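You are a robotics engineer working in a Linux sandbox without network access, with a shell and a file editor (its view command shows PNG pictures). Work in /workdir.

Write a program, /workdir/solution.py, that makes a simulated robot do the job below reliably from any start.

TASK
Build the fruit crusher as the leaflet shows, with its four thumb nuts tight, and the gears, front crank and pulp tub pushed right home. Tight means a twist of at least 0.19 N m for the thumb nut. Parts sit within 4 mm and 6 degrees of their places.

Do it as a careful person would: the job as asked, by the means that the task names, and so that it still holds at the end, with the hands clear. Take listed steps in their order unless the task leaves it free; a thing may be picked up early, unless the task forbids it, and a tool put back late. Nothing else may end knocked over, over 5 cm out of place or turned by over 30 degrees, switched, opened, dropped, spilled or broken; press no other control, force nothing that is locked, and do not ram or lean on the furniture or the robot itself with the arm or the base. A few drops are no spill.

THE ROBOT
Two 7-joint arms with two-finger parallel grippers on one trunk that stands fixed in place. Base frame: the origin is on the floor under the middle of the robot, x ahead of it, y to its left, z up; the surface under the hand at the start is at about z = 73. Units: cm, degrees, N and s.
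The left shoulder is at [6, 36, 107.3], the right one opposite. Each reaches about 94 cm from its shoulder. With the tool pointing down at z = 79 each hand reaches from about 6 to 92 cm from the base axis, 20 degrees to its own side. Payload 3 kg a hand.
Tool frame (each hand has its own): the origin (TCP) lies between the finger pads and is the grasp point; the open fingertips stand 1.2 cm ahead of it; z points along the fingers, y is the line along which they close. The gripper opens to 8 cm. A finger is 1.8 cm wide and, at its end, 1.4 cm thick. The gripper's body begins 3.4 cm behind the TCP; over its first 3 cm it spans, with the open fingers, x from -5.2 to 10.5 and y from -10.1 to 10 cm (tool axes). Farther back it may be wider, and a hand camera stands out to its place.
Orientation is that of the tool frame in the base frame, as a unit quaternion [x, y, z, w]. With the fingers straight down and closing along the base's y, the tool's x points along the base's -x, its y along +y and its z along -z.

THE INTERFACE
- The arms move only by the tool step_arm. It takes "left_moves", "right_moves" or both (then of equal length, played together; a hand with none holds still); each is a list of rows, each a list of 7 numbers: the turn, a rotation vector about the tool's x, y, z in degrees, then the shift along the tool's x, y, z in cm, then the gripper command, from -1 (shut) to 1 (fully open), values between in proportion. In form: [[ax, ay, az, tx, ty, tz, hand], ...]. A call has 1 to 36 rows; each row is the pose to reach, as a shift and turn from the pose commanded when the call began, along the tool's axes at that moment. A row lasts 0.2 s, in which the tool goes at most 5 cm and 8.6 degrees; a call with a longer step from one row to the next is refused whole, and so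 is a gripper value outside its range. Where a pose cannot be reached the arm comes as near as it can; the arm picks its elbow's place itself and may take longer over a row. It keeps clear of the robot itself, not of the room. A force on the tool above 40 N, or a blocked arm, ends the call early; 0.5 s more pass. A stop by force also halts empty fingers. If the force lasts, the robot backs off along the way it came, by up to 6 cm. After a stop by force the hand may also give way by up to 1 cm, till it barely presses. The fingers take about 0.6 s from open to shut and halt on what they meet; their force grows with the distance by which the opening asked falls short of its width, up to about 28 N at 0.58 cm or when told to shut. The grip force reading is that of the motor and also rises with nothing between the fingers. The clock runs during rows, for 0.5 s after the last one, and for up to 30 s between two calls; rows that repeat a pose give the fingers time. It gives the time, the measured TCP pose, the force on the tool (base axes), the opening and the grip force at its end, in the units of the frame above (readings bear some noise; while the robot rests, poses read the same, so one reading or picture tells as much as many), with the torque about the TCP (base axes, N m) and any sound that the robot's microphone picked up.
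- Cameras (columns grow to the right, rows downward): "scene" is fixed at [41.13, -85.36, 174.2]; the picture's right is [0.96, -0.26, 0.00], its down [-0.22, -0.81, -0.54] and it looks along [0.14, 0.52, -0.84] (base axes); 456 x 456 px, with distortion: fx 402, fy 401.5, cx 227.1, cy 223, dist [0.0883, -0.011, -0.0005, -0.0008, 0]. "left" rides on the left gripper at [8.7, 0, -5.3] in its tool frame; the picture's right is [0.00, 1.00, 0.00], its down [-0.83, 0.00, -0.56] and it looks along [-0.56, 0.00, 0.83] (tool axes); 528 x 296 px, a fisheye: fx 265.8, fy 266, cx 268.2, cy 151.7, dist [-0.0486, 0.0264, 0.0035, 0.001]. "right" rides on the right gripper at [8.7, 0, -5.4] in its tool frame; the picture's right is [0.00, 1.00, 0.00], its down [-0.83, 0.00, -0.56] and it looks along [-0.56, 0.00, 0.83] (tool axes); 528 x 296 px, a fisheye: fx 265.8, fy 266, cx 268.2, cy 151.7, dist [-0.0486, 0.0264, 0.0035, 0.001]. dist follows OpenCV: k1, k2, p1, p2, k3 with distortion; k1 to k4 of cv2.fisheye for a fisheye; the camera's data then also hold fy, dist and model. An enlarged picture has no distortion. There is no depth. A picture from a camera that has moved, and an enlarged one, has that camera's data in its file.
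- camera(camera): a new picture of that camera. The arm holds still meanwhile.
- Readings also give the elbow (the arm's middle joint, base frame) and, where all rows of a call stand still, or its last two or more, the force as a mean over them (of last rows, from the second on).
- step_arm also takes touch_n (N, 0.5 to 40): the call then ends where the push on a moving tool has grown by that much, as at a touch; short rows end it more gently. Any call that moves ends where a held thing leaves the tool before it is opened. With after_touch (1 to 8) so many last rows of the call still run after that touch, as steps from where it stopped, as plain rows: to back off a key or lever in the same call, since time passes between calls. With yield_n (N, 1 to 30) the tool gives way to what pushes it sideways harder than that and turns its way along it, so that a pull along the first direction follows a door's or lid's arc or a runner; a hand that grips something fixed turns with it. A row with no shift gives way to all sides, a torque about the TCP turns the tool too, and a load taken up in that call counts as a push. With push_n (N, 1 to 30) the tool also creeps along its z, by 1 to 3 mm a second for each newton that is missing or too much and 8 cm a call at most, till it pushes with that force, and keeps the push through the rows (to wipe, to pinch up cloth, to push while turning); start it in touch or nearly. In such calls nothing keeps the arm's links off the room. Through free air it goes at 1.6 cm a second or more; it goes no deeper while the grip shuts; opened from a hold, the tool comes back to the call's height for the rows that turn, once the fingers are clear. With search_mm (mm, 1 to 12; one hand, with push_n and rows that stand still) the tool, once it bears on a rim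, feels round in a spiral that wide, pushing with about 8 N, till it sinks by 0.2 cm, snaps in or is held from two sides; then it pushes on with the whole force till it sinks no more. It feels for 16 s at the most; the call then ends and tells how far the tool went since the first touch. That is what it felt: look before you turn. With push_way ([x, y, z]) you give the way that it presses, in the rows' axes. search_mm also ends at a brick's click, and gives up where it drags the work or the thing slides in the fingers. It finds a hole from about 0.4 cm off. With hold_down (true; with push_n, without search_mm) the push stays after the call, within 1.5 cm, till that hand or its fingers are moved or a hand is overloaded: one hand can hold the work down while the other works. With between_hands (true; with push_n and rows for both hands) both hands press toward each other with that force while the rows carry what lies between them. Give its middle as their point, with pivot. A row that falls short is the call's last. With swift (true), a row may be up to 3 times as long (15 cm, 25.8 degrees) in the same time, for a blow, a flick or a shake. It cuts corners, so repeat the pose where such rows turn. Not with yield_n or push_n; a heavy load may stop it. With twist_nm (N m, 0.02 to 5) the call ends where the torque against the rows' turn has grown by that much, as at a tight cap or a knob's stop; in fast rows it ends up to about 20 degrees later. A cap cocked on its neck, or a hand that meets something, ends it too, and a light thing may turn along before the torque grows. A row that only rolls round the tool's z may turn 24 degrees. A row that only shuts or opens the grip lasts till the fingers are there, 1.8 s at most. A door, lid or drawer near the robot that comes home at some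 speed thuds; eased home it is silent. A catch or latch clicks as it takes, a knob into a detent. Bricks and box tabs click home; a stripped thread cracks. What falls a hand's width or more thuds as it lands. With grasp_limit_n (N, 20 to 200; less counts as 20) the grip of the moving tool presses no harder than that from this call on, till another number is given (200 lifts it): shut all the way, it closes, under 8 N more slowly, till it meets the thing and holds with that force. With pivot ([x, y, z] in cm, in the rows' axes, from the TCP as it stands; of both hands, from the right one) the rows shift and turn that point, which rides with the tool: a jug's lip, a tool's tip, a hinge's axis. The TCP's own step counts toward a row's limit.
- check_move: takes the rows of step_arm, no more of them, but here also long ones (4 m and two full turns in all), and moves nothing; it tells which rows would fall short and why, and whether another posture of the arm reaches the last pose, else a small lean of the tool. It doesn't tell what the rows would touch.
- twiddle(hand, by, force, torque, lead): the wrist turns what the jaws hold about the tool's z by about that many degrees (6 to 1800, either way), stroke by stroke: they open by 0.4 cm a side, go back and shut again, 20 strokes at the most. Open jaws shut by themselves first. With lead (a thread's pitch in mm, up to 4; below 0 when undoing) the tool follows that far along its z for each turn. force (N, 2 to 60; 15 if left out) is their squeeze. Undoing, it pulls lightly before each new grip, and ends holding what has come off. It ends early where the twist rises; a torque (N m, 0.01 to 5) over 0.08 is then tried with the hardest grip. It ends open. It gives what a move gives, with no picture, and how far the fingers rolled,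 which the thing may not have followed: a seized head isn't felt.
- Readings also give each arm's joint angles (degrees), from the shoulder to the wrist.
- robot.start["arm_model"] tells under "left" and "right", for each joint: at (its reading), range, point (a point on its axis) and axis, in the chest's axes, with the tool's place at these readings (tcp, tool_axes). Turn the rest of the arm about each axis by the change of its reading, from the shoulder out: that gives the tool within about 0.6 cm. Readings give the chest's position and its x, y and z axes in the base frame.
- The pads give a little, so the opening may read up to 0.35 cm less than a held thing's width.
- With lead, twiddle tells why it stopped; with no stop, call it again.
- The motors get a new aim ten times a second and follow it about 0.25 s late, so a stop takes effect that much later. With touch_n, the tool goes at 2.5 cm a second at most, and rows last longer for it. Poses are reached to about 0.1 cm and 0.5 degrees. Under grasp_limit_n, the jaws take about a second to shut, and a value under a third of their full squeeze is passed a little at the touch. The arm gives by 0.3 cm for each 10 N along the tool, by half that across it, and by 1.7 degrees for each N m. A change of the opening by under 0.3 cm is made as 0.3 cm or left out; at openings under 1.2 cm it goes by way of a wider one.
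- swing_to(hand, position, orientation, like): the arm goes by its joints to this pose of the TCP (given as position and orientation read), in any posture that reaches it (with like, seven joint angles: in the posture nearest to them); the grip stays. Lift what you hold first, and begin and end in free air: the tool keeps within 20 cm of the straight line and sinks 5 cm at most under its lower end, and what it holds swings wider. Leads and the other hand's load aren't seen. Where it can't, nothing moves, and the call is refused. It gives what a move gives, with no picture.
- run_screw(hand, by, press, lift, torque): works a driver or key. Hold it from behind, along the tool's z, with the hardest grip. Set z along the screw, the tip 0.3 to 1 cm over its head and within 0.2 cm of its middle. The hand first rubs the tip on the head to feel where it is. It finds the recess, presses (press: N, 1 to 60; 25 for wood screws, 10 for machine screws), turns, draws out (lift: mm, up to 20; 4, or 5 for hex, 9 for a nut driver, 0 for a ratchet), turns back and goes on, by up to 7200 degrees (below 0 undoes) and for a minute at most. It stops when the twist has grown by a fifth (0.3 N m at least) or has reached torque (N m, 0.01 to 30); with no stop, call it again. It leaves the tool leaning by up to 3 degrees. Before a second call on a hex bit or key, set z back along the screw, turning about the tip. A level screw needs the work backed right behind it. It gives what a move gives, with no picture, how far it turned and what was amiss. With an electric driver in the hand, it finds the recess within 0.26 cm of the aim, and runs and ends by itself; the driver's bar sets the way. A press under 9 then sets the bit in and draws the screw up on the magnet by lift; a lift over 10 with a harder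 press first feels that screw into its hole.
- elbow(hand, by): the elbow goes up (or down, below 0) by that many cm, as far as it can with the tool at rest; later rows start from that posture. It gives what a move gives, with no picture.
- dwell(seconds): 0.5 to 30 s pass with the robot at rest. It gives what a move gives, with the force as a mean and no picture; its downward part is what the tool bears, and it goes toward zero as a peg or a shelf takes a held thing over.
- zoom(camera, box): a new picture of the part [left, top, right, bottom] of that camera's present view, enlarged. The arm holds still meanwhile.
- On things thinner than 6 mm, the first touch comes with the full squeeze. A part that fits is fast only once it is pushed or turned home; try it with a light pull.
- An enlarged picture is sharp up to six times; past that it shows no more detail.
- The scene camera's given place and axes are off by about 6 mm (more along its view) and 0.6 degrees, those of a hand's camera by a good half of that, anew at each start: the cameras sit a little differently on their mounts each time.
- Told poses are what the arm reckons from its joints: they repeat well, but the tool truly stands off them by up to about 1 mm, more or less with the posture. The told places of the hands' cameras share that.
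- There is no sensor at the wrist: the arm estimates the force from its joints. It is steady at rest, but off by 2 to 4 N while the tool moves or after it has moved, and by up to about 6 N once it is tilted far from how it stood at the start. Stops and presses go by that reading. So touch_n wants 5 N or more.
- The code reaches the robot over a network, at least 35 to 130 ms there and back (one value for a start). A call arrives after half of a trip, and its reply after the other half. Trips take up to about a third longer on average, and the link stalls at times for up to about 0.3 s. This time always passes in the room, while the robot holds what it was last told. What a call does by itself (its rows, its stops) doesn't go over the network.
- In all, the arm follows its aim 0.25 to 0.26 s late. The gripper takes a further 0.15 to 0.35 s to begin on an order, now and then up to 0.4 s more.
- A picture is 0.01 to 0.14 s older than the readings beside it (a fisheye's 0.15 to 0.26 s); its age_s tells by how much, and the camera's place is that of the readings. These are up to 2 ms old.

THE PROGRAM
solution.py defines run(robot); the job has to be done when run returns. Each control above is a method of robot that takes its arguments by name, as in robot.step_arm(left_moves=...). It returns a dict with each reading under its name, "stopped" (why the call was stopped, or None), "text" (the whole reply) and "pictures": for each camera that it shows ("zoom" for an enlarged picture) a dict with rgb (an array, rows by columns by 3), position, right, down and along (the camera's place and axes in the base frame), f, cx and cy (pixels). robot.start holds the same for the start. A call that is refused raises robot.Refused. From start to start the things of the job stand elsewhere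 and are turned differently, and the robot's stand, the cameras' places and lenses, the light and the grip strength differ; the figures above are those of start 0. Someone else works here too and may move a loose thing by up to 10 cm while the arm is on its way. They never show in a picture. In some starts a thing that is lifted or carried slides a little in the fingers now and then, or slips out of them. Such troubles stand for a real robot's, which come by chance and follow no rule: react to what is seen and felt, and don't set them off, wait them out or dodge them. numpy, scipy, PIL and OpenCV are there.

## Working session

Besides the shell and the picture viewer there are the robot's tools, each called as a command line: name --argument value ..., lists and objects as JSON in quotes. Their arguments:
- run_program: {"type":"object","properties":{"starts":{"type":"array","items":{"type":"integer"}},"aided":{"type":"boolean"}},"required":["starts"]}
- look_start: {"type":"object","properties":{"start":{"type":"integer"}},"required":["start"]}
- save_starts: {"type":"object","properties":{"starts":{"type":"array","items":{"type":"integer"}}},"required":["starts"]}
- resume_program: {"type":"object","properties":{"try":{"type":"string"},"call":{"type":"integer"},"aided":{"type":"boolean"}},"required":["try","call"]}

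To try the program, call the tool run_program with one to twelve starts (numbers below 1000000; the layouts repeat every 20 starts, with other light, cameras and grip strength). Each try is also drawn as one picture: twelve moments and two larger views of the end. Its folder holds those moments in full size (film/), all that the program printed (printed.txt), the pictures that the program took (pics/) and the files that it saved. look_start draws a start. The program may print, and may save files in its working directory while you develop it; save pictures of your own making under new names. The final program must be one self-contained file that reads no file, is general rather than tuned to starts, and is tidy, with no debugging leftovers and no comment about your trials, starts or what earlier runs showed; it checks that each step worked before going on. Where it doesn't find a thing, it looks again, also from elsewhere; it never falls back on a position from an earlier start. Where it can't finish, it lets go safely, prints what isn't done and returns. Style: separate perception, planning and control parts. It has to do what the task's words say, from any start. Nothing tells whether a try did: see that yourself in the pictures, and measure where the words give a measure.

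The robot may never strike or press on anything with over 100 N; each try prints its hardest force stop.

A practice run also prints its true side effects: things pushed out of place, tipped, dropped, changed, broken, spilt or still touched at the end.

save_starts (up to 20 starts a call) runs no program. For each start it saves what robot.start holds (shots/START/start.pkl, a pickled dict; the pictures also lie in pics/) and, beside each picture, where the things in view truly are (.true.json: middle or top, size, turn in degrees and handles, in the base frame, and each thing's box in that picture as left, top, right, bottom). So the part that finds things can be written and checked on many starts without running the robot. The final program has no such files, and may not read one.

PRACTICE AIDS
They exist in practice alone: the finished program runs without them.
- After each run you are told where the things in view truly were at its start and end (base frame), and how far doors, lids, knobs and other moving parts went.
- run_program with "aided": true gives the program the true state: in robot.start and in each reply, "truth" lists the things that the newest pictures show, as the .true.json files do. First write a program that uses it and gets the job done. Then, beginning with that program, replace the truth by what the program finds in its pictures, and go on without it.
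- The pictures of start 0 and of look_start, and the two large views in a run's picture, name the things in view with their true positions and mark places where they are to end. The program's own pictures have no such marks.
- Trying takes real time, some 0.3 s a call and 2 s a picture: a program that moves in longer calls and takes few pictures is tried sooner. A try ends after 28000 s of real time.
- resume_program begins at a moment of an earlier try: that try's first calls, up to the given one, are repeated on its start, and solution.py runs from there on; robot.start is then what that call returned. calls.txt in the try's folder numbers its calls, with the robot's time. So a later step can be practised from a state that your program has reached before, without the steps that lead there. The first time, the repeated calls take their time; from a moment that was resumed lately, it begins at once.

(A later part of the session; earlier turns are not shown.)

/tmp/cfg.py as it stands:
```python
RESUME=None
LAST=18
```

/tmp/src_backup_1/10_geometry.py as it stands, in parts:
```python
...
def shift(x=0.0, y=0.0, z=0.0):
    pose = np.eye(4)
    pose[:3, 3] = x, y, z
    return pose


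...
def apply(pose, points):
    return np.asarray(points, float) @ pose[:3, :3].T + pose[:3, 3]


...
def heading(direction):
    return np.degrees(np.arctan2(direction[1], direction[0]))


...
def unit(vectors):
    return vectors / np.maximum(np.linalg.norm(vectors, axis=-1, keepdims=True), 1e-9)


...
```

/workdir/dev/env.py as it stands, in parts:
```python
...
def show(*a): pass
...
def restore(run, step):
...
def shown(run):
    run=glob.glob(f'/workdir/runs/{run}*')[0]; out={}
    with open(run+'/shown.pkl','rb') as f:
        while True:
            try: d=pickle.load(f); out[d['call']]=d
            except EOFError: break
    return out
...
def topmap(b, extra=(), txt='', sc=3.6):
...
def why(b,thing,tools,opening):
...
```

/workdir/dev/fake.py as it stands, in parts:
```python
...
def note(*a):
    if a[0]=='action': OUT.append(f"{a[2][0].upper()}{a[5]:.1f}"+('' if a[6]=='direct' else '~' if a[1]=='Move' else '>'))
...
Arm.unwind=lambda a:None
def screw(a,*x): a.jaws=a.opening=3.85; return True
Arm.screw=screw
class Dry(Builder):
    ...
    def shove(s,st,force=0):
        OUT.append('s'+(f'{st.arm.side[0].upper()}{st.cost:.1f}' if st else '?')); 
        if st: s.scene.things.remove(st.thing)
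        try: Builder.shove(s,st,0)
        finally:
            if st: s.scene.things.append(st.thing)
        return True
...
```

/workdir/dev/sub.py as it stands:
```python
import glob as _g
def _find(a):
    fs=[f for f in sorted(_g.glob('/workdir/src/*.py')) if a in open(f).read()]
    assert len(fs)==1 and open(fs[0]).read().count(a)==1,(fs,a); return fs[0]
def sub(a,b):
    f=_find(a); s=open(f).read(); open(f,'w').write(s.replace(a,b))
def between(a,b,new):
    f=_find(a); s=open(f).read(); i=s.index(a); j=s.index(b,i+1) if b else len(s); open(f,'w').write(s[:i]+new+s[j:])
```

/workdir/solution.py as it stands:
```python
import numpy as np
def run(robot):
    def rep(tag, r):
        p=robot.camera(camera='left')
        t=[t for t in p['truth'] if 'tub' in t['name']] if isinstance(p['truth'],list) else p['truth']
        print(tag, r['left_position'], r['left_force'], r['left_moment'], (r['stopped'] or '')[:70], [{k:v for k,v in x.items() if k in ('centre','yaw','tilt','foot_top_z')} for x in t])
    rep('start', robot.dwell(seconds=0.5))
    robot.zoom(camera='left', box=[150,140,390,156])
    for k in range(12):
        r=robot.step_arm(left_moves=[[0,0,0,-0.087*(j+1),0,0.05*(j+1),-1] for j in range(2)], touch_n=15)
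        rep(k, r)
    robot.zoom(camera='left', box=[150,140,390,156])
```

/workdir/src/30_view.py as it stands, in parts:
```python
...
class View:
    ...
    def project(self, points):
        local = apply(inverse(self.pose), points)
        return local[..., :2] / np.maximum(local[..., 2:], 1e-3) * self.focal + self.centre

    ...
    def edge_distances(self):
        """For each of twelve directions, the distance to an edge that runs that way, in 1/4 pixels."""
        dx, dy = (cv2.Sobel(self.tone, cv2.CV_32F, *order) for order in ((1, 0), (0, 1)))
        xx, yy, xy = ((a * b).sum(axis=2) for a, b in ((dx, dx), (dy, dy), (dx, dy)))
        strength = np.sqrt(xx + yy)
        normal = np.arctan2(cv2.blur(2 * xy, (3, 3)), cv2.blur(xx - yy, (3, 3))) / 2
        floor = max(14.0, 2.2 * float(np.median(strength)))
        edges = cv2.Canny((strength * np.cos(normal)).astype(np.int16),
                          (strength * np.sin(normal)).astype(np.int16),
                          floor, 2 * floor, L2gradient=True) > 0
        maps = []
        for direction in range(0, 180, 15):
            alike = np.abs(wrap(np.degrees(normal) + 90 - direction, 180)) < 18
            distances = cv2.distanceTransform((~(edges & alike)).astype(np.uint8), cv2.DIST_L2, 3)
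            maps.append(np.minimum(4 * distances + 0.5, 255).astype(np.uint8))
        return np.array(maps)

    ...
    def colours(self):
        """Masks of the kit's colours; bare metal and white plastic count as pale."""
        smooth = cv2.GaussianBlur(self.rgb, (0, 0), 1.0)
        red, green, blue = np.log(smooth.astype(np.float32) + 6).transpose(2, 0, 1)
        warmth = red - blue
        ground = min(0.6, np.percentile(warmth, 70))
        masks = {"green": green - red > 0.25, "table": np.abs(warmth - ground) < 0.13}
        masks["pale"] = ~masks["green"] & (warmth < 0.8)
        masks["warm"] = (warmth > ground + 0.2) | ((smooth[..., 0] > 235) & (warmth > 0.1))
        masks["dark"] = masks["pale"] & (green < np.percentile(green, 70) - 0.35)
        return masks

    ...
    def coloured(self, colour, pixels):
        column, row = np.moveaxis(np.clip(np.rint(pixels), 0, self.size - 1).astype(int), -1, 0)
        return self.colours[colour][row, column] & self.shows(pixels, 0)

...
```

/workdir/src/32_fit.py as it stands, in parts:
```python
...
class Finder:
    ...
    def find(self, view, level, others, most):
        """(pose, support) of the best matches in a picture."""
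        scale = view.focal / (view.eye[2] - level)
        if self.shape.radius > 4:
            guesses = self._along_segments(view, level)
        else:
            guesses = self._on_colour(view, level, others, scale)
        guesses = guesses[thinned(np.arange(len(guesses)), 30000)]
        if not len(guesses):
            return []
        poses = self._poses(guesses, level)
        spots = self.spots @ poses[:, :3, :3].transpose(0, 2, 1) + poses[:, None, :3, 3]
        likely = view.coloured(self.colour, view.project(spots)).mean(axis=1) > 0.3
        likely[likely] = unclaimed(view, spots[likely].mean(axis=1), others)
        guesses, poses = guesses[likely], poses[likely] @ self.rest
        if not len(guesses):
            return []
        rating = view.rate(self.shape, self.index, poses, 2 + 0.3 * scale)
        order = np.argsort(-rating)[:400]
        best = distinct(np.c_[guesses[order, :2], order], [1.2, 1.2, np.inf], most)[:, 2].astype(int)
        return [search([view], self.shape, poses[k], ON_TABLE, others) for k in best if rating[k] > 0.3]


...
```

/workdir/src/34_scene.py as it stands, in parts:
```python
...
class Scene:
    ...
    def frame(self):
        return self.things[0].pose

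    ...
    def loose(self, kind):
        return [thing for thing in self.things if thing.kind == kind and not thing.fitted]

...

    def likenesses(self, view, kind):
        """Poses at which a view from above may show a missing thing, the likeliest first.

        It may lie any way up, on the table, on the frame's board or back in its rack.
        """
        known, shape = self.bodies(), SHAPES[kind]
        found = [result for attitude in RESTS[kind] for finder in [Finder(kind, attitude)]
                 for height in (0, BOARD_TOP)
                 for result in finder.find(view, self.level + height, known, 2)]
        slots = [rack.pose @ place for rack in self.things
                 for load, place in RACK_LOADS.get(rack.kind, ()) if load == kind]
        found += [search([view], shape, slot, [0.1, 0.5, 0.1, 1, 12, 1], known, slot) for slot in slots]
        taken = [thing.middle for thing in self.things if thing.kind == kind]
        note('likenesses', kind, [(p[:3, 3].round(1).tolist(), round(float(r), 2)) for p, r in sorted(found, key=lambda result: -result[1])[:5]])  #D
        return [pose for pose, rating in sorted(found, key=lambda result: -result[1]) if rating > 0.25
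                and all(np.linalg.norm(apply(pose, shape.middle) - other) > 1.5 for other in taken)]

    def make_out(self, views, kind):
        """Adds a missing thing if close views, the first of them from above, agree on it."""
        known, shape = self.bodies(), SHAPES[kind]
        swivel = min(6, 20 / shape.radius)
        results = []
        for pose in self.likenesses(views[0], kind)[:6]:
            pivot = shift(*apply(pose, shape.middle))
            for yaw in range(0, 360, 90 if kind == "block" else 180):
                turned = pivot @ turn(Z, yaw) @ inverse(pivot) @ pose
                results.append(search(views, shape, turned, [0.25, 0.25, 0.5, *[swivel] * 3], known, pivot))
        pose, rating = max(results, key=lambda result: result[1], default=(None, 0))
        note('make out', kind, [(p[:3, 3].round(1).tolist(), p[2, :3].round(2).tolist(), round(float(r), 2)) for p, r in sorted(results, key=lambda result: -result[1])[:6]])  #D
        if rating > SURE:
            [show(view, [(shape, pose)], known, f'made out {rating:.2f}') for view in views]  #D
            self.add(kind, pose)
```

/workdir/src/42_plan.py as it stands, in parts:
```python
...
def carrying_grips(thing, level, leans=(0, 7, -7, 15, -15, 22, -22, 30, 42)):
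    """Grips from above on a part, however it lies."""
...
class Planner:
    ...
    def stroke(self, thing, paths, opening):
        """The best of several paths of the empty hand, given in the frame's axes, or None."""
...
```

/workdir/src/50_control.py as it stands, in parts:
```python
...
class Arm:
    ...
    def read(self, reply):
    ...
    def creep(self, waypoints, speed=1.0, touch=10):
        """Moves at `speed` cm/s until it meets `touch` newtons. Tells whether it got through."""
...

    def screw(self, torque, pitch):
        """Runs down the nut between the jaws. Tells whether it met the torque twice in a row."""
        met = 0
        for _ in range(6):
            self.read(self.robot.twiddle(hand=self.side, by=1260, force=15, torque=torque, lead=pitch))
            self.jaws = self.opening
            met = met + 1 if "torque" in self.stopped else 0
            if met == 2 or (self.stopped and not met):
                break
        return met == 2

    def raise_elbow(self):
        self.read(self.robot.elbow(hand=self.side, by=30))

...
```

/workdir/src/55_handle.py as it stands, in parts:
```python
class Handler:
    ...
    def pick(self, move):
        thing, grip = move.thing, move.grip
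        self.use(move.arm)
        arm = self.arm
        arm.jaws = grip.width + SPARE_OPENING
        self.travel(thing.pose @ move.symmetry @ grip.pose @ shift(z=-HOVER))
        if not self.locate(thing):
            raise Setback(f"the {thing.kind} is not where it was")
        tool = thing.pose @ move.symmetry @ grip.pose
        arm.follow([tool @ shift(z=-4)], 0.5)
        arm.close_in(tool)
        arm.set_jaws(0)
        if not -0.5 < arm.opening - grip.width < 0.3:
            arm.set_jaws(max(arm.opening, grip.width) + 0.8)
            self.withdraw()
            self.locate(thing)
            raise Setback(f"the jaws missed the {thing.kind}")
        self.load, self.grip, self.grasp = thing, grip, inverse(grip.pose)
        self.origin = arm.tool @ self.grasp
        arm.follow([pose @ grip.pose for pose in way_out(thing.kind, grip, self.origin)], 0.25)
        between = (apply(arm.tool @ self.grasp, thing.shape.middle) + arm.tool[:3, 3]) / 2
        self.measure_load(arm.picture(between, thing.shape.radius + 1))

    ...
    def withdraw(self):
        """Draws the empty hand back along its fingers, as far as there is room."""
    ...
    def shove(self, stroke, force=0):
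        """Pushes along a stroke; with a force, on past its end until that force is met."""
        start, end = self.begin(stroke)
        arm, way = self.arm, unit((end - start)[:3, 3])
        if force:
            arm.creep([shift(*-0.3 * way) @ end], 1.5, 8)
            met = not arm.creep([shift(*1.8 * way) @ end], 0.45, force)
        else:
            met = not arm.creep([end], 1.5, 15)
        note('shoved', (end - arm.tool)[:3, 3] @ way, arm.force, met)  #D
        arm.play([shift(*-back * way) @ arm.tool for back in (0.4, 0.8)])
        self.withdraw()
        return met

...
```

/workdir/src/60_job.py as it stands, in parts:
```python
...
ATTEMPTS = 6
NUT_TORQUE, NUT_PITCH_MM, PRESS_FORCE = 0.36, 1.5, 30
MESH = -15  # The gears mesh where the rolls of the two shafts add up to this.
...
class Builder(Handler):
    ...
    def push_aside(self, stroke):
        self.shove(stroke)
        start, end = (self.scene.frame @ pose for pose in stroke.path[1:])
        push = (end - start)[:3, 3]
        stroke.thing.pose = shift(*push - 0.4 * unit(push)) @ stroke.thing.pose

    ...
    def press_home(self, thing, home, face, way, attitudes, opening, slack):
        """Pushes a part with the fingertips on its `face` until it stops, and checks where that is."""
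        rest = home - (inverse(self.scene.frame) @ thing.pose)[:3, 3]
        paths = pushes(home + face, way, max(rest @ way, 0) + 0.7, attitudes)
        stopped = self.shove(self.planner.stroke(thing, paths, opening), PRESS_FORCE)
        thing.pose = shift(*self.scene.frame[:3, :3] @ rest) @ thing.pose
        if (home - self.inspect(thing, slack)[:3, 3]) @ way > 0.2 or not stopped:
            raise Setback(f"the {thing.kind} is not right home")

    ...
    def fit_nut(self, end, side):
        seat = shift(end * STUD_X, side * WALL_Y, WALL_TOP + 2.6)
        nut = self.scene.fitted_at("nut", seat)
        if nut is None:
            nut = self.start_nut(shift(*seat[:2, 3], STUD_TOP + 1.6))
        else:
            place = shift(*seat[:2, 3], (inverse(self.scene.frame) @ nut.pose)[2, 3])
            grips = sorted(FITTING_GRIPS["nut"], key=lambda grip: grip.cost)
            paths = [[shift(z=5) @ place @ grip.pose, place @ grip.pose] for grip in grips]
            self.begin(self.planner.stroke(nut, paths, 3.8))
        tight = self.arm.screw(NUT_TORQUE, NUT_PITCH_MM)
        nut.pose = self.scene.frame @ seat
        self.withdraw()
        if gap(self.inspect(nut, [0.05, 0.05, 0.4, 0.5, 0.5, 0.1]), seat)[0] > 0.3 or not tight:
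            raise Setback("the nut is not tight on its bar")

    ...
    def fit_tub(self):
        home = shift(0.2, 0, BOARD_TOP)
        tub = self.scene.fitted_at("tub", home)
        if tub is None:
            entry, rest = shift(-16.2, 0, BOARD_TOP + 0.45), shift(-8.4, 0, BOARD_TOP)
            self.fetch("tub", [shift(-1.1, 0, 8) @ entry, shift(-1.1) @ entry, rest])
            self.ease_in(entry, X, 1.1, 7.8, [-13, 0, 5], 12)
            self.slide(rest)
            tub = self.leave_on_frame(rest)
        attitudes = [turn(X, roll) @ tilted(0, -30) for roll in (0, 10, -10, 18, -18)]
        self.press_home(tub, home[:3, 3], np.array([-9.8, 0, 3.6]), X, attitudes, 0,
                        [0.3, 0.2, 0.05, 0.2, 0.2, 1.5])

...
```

```bash
cd /workdir && cat > /tmp/e.py <<'E'
exec(open('/workdir/dev/sub.py').read())
sub('''        warmth = red - blue
''','''        warmth, tint = red - blue, green - red
''')
sub('''        masks = {"green": green - red > 0.25, "table": np.abs(warmth - ground) < 0.13}
        masks["pale"] = ~masks["green"] & (warmth < 0.8)
''','''        masks = {"green": tint > min(0.05, np.median(tint)) + 0.2}
        masks["table"] = np.abs(warmth - ground) < 0.13
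        masks["pale"] = (tint < 0.25) & (warmth < 0.8)
''')
sub('''        likely = view.coloured(self.colour, view.project(spots)).mean(axis=1) > 0.3
''','''        share = view.coloured(self.colour, view.project(spots)).mean(axis=1)
        likely = share > (0.1 if self.kind == "frame" else 0.3)
''')
sub("maps.append(np.minimum(4 * distances + 0.5, 255).astype(np.uint8))","maps.append(np.rint(4 * np.minimum(distances, 63.75)).astype(np.uint8))")
between('''        taken = [thing.middle for thing in self.things if thing.kind == kind]''','''    def make_out''','''        note('likenesses', kind, [(p[:3, 3].round(1).tolist(), round(float(r), 2)) for p, r in self.fresh(kind, found, 0)[:4]])  #D
        return [pose for pose, _ in self.fresh(kind, found, 0.25)]

''')
sub('''    def likenesses(self''','''    def fresh(self, kind, results, least):
        """The well supported (pose, support) pairs that aren't known things, the best first."""
        taken = np.reshape([thing.middle for thing in self.things if thing.kind == kind], (-1, 3))
        return [(pose, rating) for pose, rating in sorted(results, key=lambda result: -result[1])
                if rating > least
                and (np.abs(taken - apply(pose, SHAPES[kind].middle)) > [1.1, 1.1, 3]).any(axis=1).all()]

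    def likenesses(self''')
between('''        pose, rating = max(results, key=lambda result: result[1], default=(None, 0))''',None,'''        note('make out', kind, [(p[:3, 3].round(1).tolist(), p[2, :3].round(2).tolist(), round(float(r), 2)) for p, r in self.fresh(kind, results, 0)[:4]])  #D
        for pose, _ in self.fresh(kind, results, SURE)[:1]:
            [show(view, [(shape, pose)], known, 'made out') for view in views]  #D
            self.add(kind, pose)
''')
between('''    def screw(self''','''    def raise_elbow''','''    def screw(self, torque, pitch_mm, drop):
        """Runs the nut between the jaws down by `drop`. Tells whether it met the torque twice.

        The hand drifts as it twiddles, so it is set back on the nut between the rounds.
        """
        top, sunk, met = self.tool[:3, 3], 0, 0
        for _ in range(7):
            reply = self.robot.twiddle(hand=self.side, by=1260, force=15, torque=torque, lead=pitch_mm)
            self.read(reply)
            self.jaws = self.opening
            met += "torque" in self.stopped
            if met == 2 or (self.stopped and "torque" not in self.stopped):
                break
            sunk = min(drop, sunk + reply["fingers rolled"] / 360 * pitch_mm / 10)
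            self.creep([shift(*top - sunk * Z - self.tool[:3, 3]) @ self.tool], 2.0)
        return met == 2

''')
sub("tight = self.arm.screw(NUT_TORQUE, NUT_PITCH_MM)","tight = self.arm.screw(NUT_TORQUE, NUT_PITCH_MM, (nut.pose - self.scene.frame @ seat)[2, 3])")
sub("0.36, 1.5, 30","0.34, 1.5, 30")
sub("np.array([-9.8, 0, 3.6])","np.array([-10, 0, 3.0])")
sub('''        """Pushes along a stroke; with a force, on past its end until that force is met."""''','''        """Pushes along a stroke; with a force, on past its end until that force is met.

        Returns how far short of the end it stopped, and whether a force stopped it.
        """''')
sub('''        note('shoved', (end - arm.tool)[:3, 3] @ way, arm.force, met)  #D
''','''        short = (end - arm.tool)[:3, 3] @ way
        note('shoved', short, arm.force, met)  #D
''')
sub('''        self.withdraw()
        return met
''','''        self.withdraw()
        return short, met
''')
sub('''        stopped = self.shove(self.planner.stroke(thing, paths, opening), PRESS_FORCE)
        thing.pose = shift(*self.scene.frame[:3, :3] @ rest) @ thing.pose
''','''        short, stopped = self.shove(self.planner.stroke(thing, paths, opening), PRESS_FORCE)
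        thing.pose = shift(*self.scene.frame[:3, :3] @ (rest - max(short, 0) * way)) @ thing.pose
''')
sub('''        self.shove(stroke)
''','''        short, _ = self.shove(stroke)
''')
sub("shift(*push - 0.4 * unit(push))","shift(*push - (0.4 + short) * unit(push))")
E
python3 /tmp/e.py; sed -i 's/^        return True$/        return 0,True/' dev/fake.py; grep -o "'fingers rolled'\|\"fingers rolled\"" -r dev/*.py | head -2
cat > /tmp/t1.py <<'E'
exec(open('/workdir/dev/env.py').read())
b=restore('030_start146',15); t=b.scene.loose('crank')[0]
t.pose=[d for d in shown('030_start146').values() if d['txt'].startswith('made')][-1]['items'][0][1]
for g in carrying_grips(t,b.scene.level,(0,15,-15,30)):
    tool=t.pose@g.pose; path=[tool,tool@shift(z=-3),tool@shift(z=-HOVER),shift(z=5)@tool,shift(z=10)@tool]
    print(g.width,round(heading(tool[:3,0])),round(np.degrees(np.arcsin(tool[2,0]))),why(b,t,path,g.width+1.2))
cv2.imwrite('/tmp/a.png',topmap(b,sc=7)[80:480,380:860])
E
python3 /tmp/t1.py
```

```text
2.19 60 0 l[-99 -99 -99 -99 -99] r[6 6 6 6 6] fin-roller rack:-0.5
2.19 60 15 l[-99 -99 -99 -99 -99] r[14 13 11 10  6] fin-roller rack:-0.6
2.19 60 -15 l[-99 -99 -99 -99 -99] r[-29 -29 -30 -30 -30] fin-roller rack:-0.5 wrist-bar:0.0
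2.19 60 30 l[-99 -99 -99 -99 -99] r[40 40 40 39 33] fin-roller rack:-0.7 palm-roller rack:-0.5 wrist-roller rack:-0.7
2.19 -120 0 l[-99 -99 -99 -99 -99] r[40 40 40 40 40] fin-roller rack:-0.5
2.19 -120 15 l[-99 -99 -99 -99 -99] r[40 40 40 40 40] fin-roller rack:-0.5
2.19 -120 -15 l[-99 -99 -99 -99 -99] r[40 40 40 40 40] fin-roller rack:-0.6
2.19 -120 30 l[-99 -99 -99 -99 -99] r[40 40 40 40 40] fin-roller rack:-0.5 wrist-frame:-0.4 wrist-roller:-1.7 wrist-gear:-1.7 wrist-bar:-0.8 wrist-nut:-0.8 wrist-block:-0.4 palm-roller:-1.3 palm-gear:-1.2
2.14 60 0 l[-99 -99 -99 -99 -99] r[6 6 6 6 6] palm-roller:-1.4 palm-gear:-0.5 wrist-frame:-1.2 wrist-roller:-1.5 wrist-gear:-1.0 wrist-bar:-1.3 wrist-block:-1.5 palm-nut:0.1
2.14 60 15 l[-99 -99 -99 -99 -99] r[15 12  9  9  6] wrist-frame:-1.0 wrist-roller:-1.2 wrist-gear:-1.5 wrist-bar:-0.5 wrist-block:-1.1
2.14 60 -15 l[-99 -99 -99 -99 -99] r[-22 -23 -24 -24 -26] palm-frame:-2.0 palm-roller:-2.9 palm-gear:-2.7 palm-block:-1.7 wrist-frame:-1.4 wrist-roller:-1.6 wrist-gear:-2.8 wrist-bar:-1.6 wrist-block:-1.4 palm-bar:-1.9 palm-nut:-1.3 fin-roller:-0.4 fin-gear:-0.4
2.14 60 30 l[-99 -99 -99 -99 -99] r[36 39 40 40 36] wrist-roller:-0.9 wrist-gear:-0.7 wrist-block:0.1
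2.14 -120 0 l[-99 -99 -99 -99 -99] r[40 40 40 40 40] palm-roller:-1.4 palm-gear:-0.5 wrist-roller:-0.9 wrist-gear:-0.9 wrist-bar:-0.5 palm-nut:0.1
2.14 -120 15 l[-99 -99 -99 -99 -99] r[40 40 40 40 40] palm-frame:-2.0 palm-roller:-2.9 palm-gear:-2.7 palm-block:-1.7 wrist-frame:-0.8 wrist-roller:-1.6 wrist-gear:-2.8 wrist-bar:-1.6 wrist-block:-0.9 palm-bar:-1.9 palm-nut:-1.3 fin-roller:-0.4 fin-gear:-0.4
2.14 -120 -15 l[-99 -99 -99 -99 -99] r[40 40 40 40 40] wrist-roller rack:-0.1
2.14 -120 30 l[-99 -99 -99 -99 -99] r[40 40 40 40 40] palm-frame:-2.8 palm-roller:-2.7 palm-gear:-2.9 palm-block:-2.9 wrist-frame:-2.9 wrist-roller:-3.1 wrist-gear:-4.5 wrist-bar:-4.2 wrist-nut:-1.7 wrist-block:-3.2 palm-bar:-2.8 fin-frame:-0.4 fin-roller:-0.2 fin-gear:-0.7 fin-block:-0.5 palm-nut:-1.2
0.55 150 0 l[-99 -99 -99 -99 -99] r[40 40 40 40 40] palm-roller:-1.1 palm-gear:-1.1 wrist-gear:-0.8
0.55 150 15 l[-99 -99 -99 -99 -99] r[40 40 40 40 40] palm-gear:-0.2
0.55 150 -15 l[-99 -99 -99 -99 -99] r[36 38 40 40 40] palm-frame:-0.6 palm-roller:-2.5 palm-gear:-2.2 palm-block:-0.8 wrist-frame:-0.6 wrist-roller:-0.5 wrist-gear:-1.5 wrist-bar:-0.6 wrist-block:-0.5 palm-bar:-0.8
0.55 150 30 l[-99 -99 -99 -99 -99] r[40 40 40 40 40] palm-roller rack:-0.4 wrist-roller rack:0.1
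0.55 -30 0 l[-99 -99 -99 -99 -99] r[40 40 40 40 40] palm-roller:-1.1 palm-gear:-1.1 wrist-gear:-0.8
0.55 -30 15 l[-99 -99 -99 -99 -99] r[40 40 40 40 40] palm-frame:-0.6 palm-roller:-2.5 palm-gear:-2.2 palm-block:-0.8 wrist-frame:-0.6 wrist-roller:-0.5 wrist-gear:-1.5 wrist-bar:-0.6 wrist-block:-0.5 palm-bar:-0.8
0.55 -30 -15 l[-99 -99 -99 -99 -99] r[38 38 39 39 40] wrist-roller rack:-0.3 palm-gear:-0.2
0.55 -30 30 l[-99 -99  15 -99 -99] r[21 23 28 30 40] palm-frame:-2.0 palm-roller:-2.2 palm-gear:-2.8 palm-block:-2.0 wrist-frame:-1.2 wrist-roller:-1.7 wrist-gear:-1.7 wrist-bar:-1.4 wrist-nut:-0.6 wrist-block:-1.7 palm-bar:-2.3
```

View /tmp/a.png

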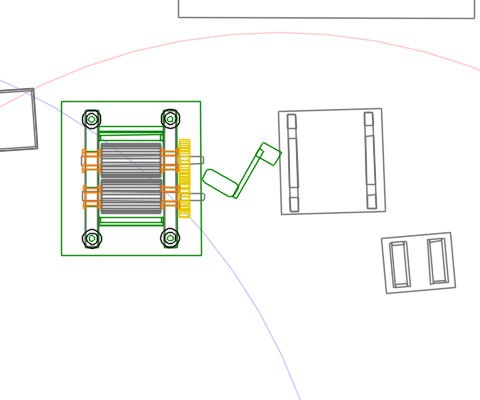

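```bash
cd /workdir && ls && wc -l src/*.py && cat dev/build.sh dev/mk.sh
```

```text
__pycache__
dev
pics
runs
shots
solution.py
src
start0
view
   192 src/10_geometry.py
   194 src/20_models.py
   159 src/30_view.py
   237 src/32_fit.py
   150 src/34_scene.py
   166 src/40_kin.py
   373 src/42_plan.py
   143 src/50_control.py
   361 src/55_handle.py
   317 src/60_job.py
  2292 total
#!/bin/bash
# build.sh final            -> tidy solution.py
# build.sh [extra files]    -> dev build with hooks
cd /workdir
if [ "$1" = final ]; then cat src/*.py | grep -v '#D$' > solution.py
else cat src/*.py dev/hooks.py "$@" > solution.py; fi
python3 -m py_compile solution.py && wc -l solution.py
#!/bin/bash
# mk.sh LAST [run step]  -> dev build, optionally resuming at a step of a run
cd /workdir
if [ -n "$2" ]; then f=$(ls runs/$2*/state_$(printf %02d $3)_*.pkl | tail -1); echo "RESUME='$(base64 -w0 $f)'" > /tmp/cfg.py; echo $f; else echo "RESUME=None" > /tmp/cfg.py; fi
echo "LAST=$1" >> /tmp/cfg.py
dev/build.sh /tmp/cfg.py dev/x_run.py $EXTRA
```

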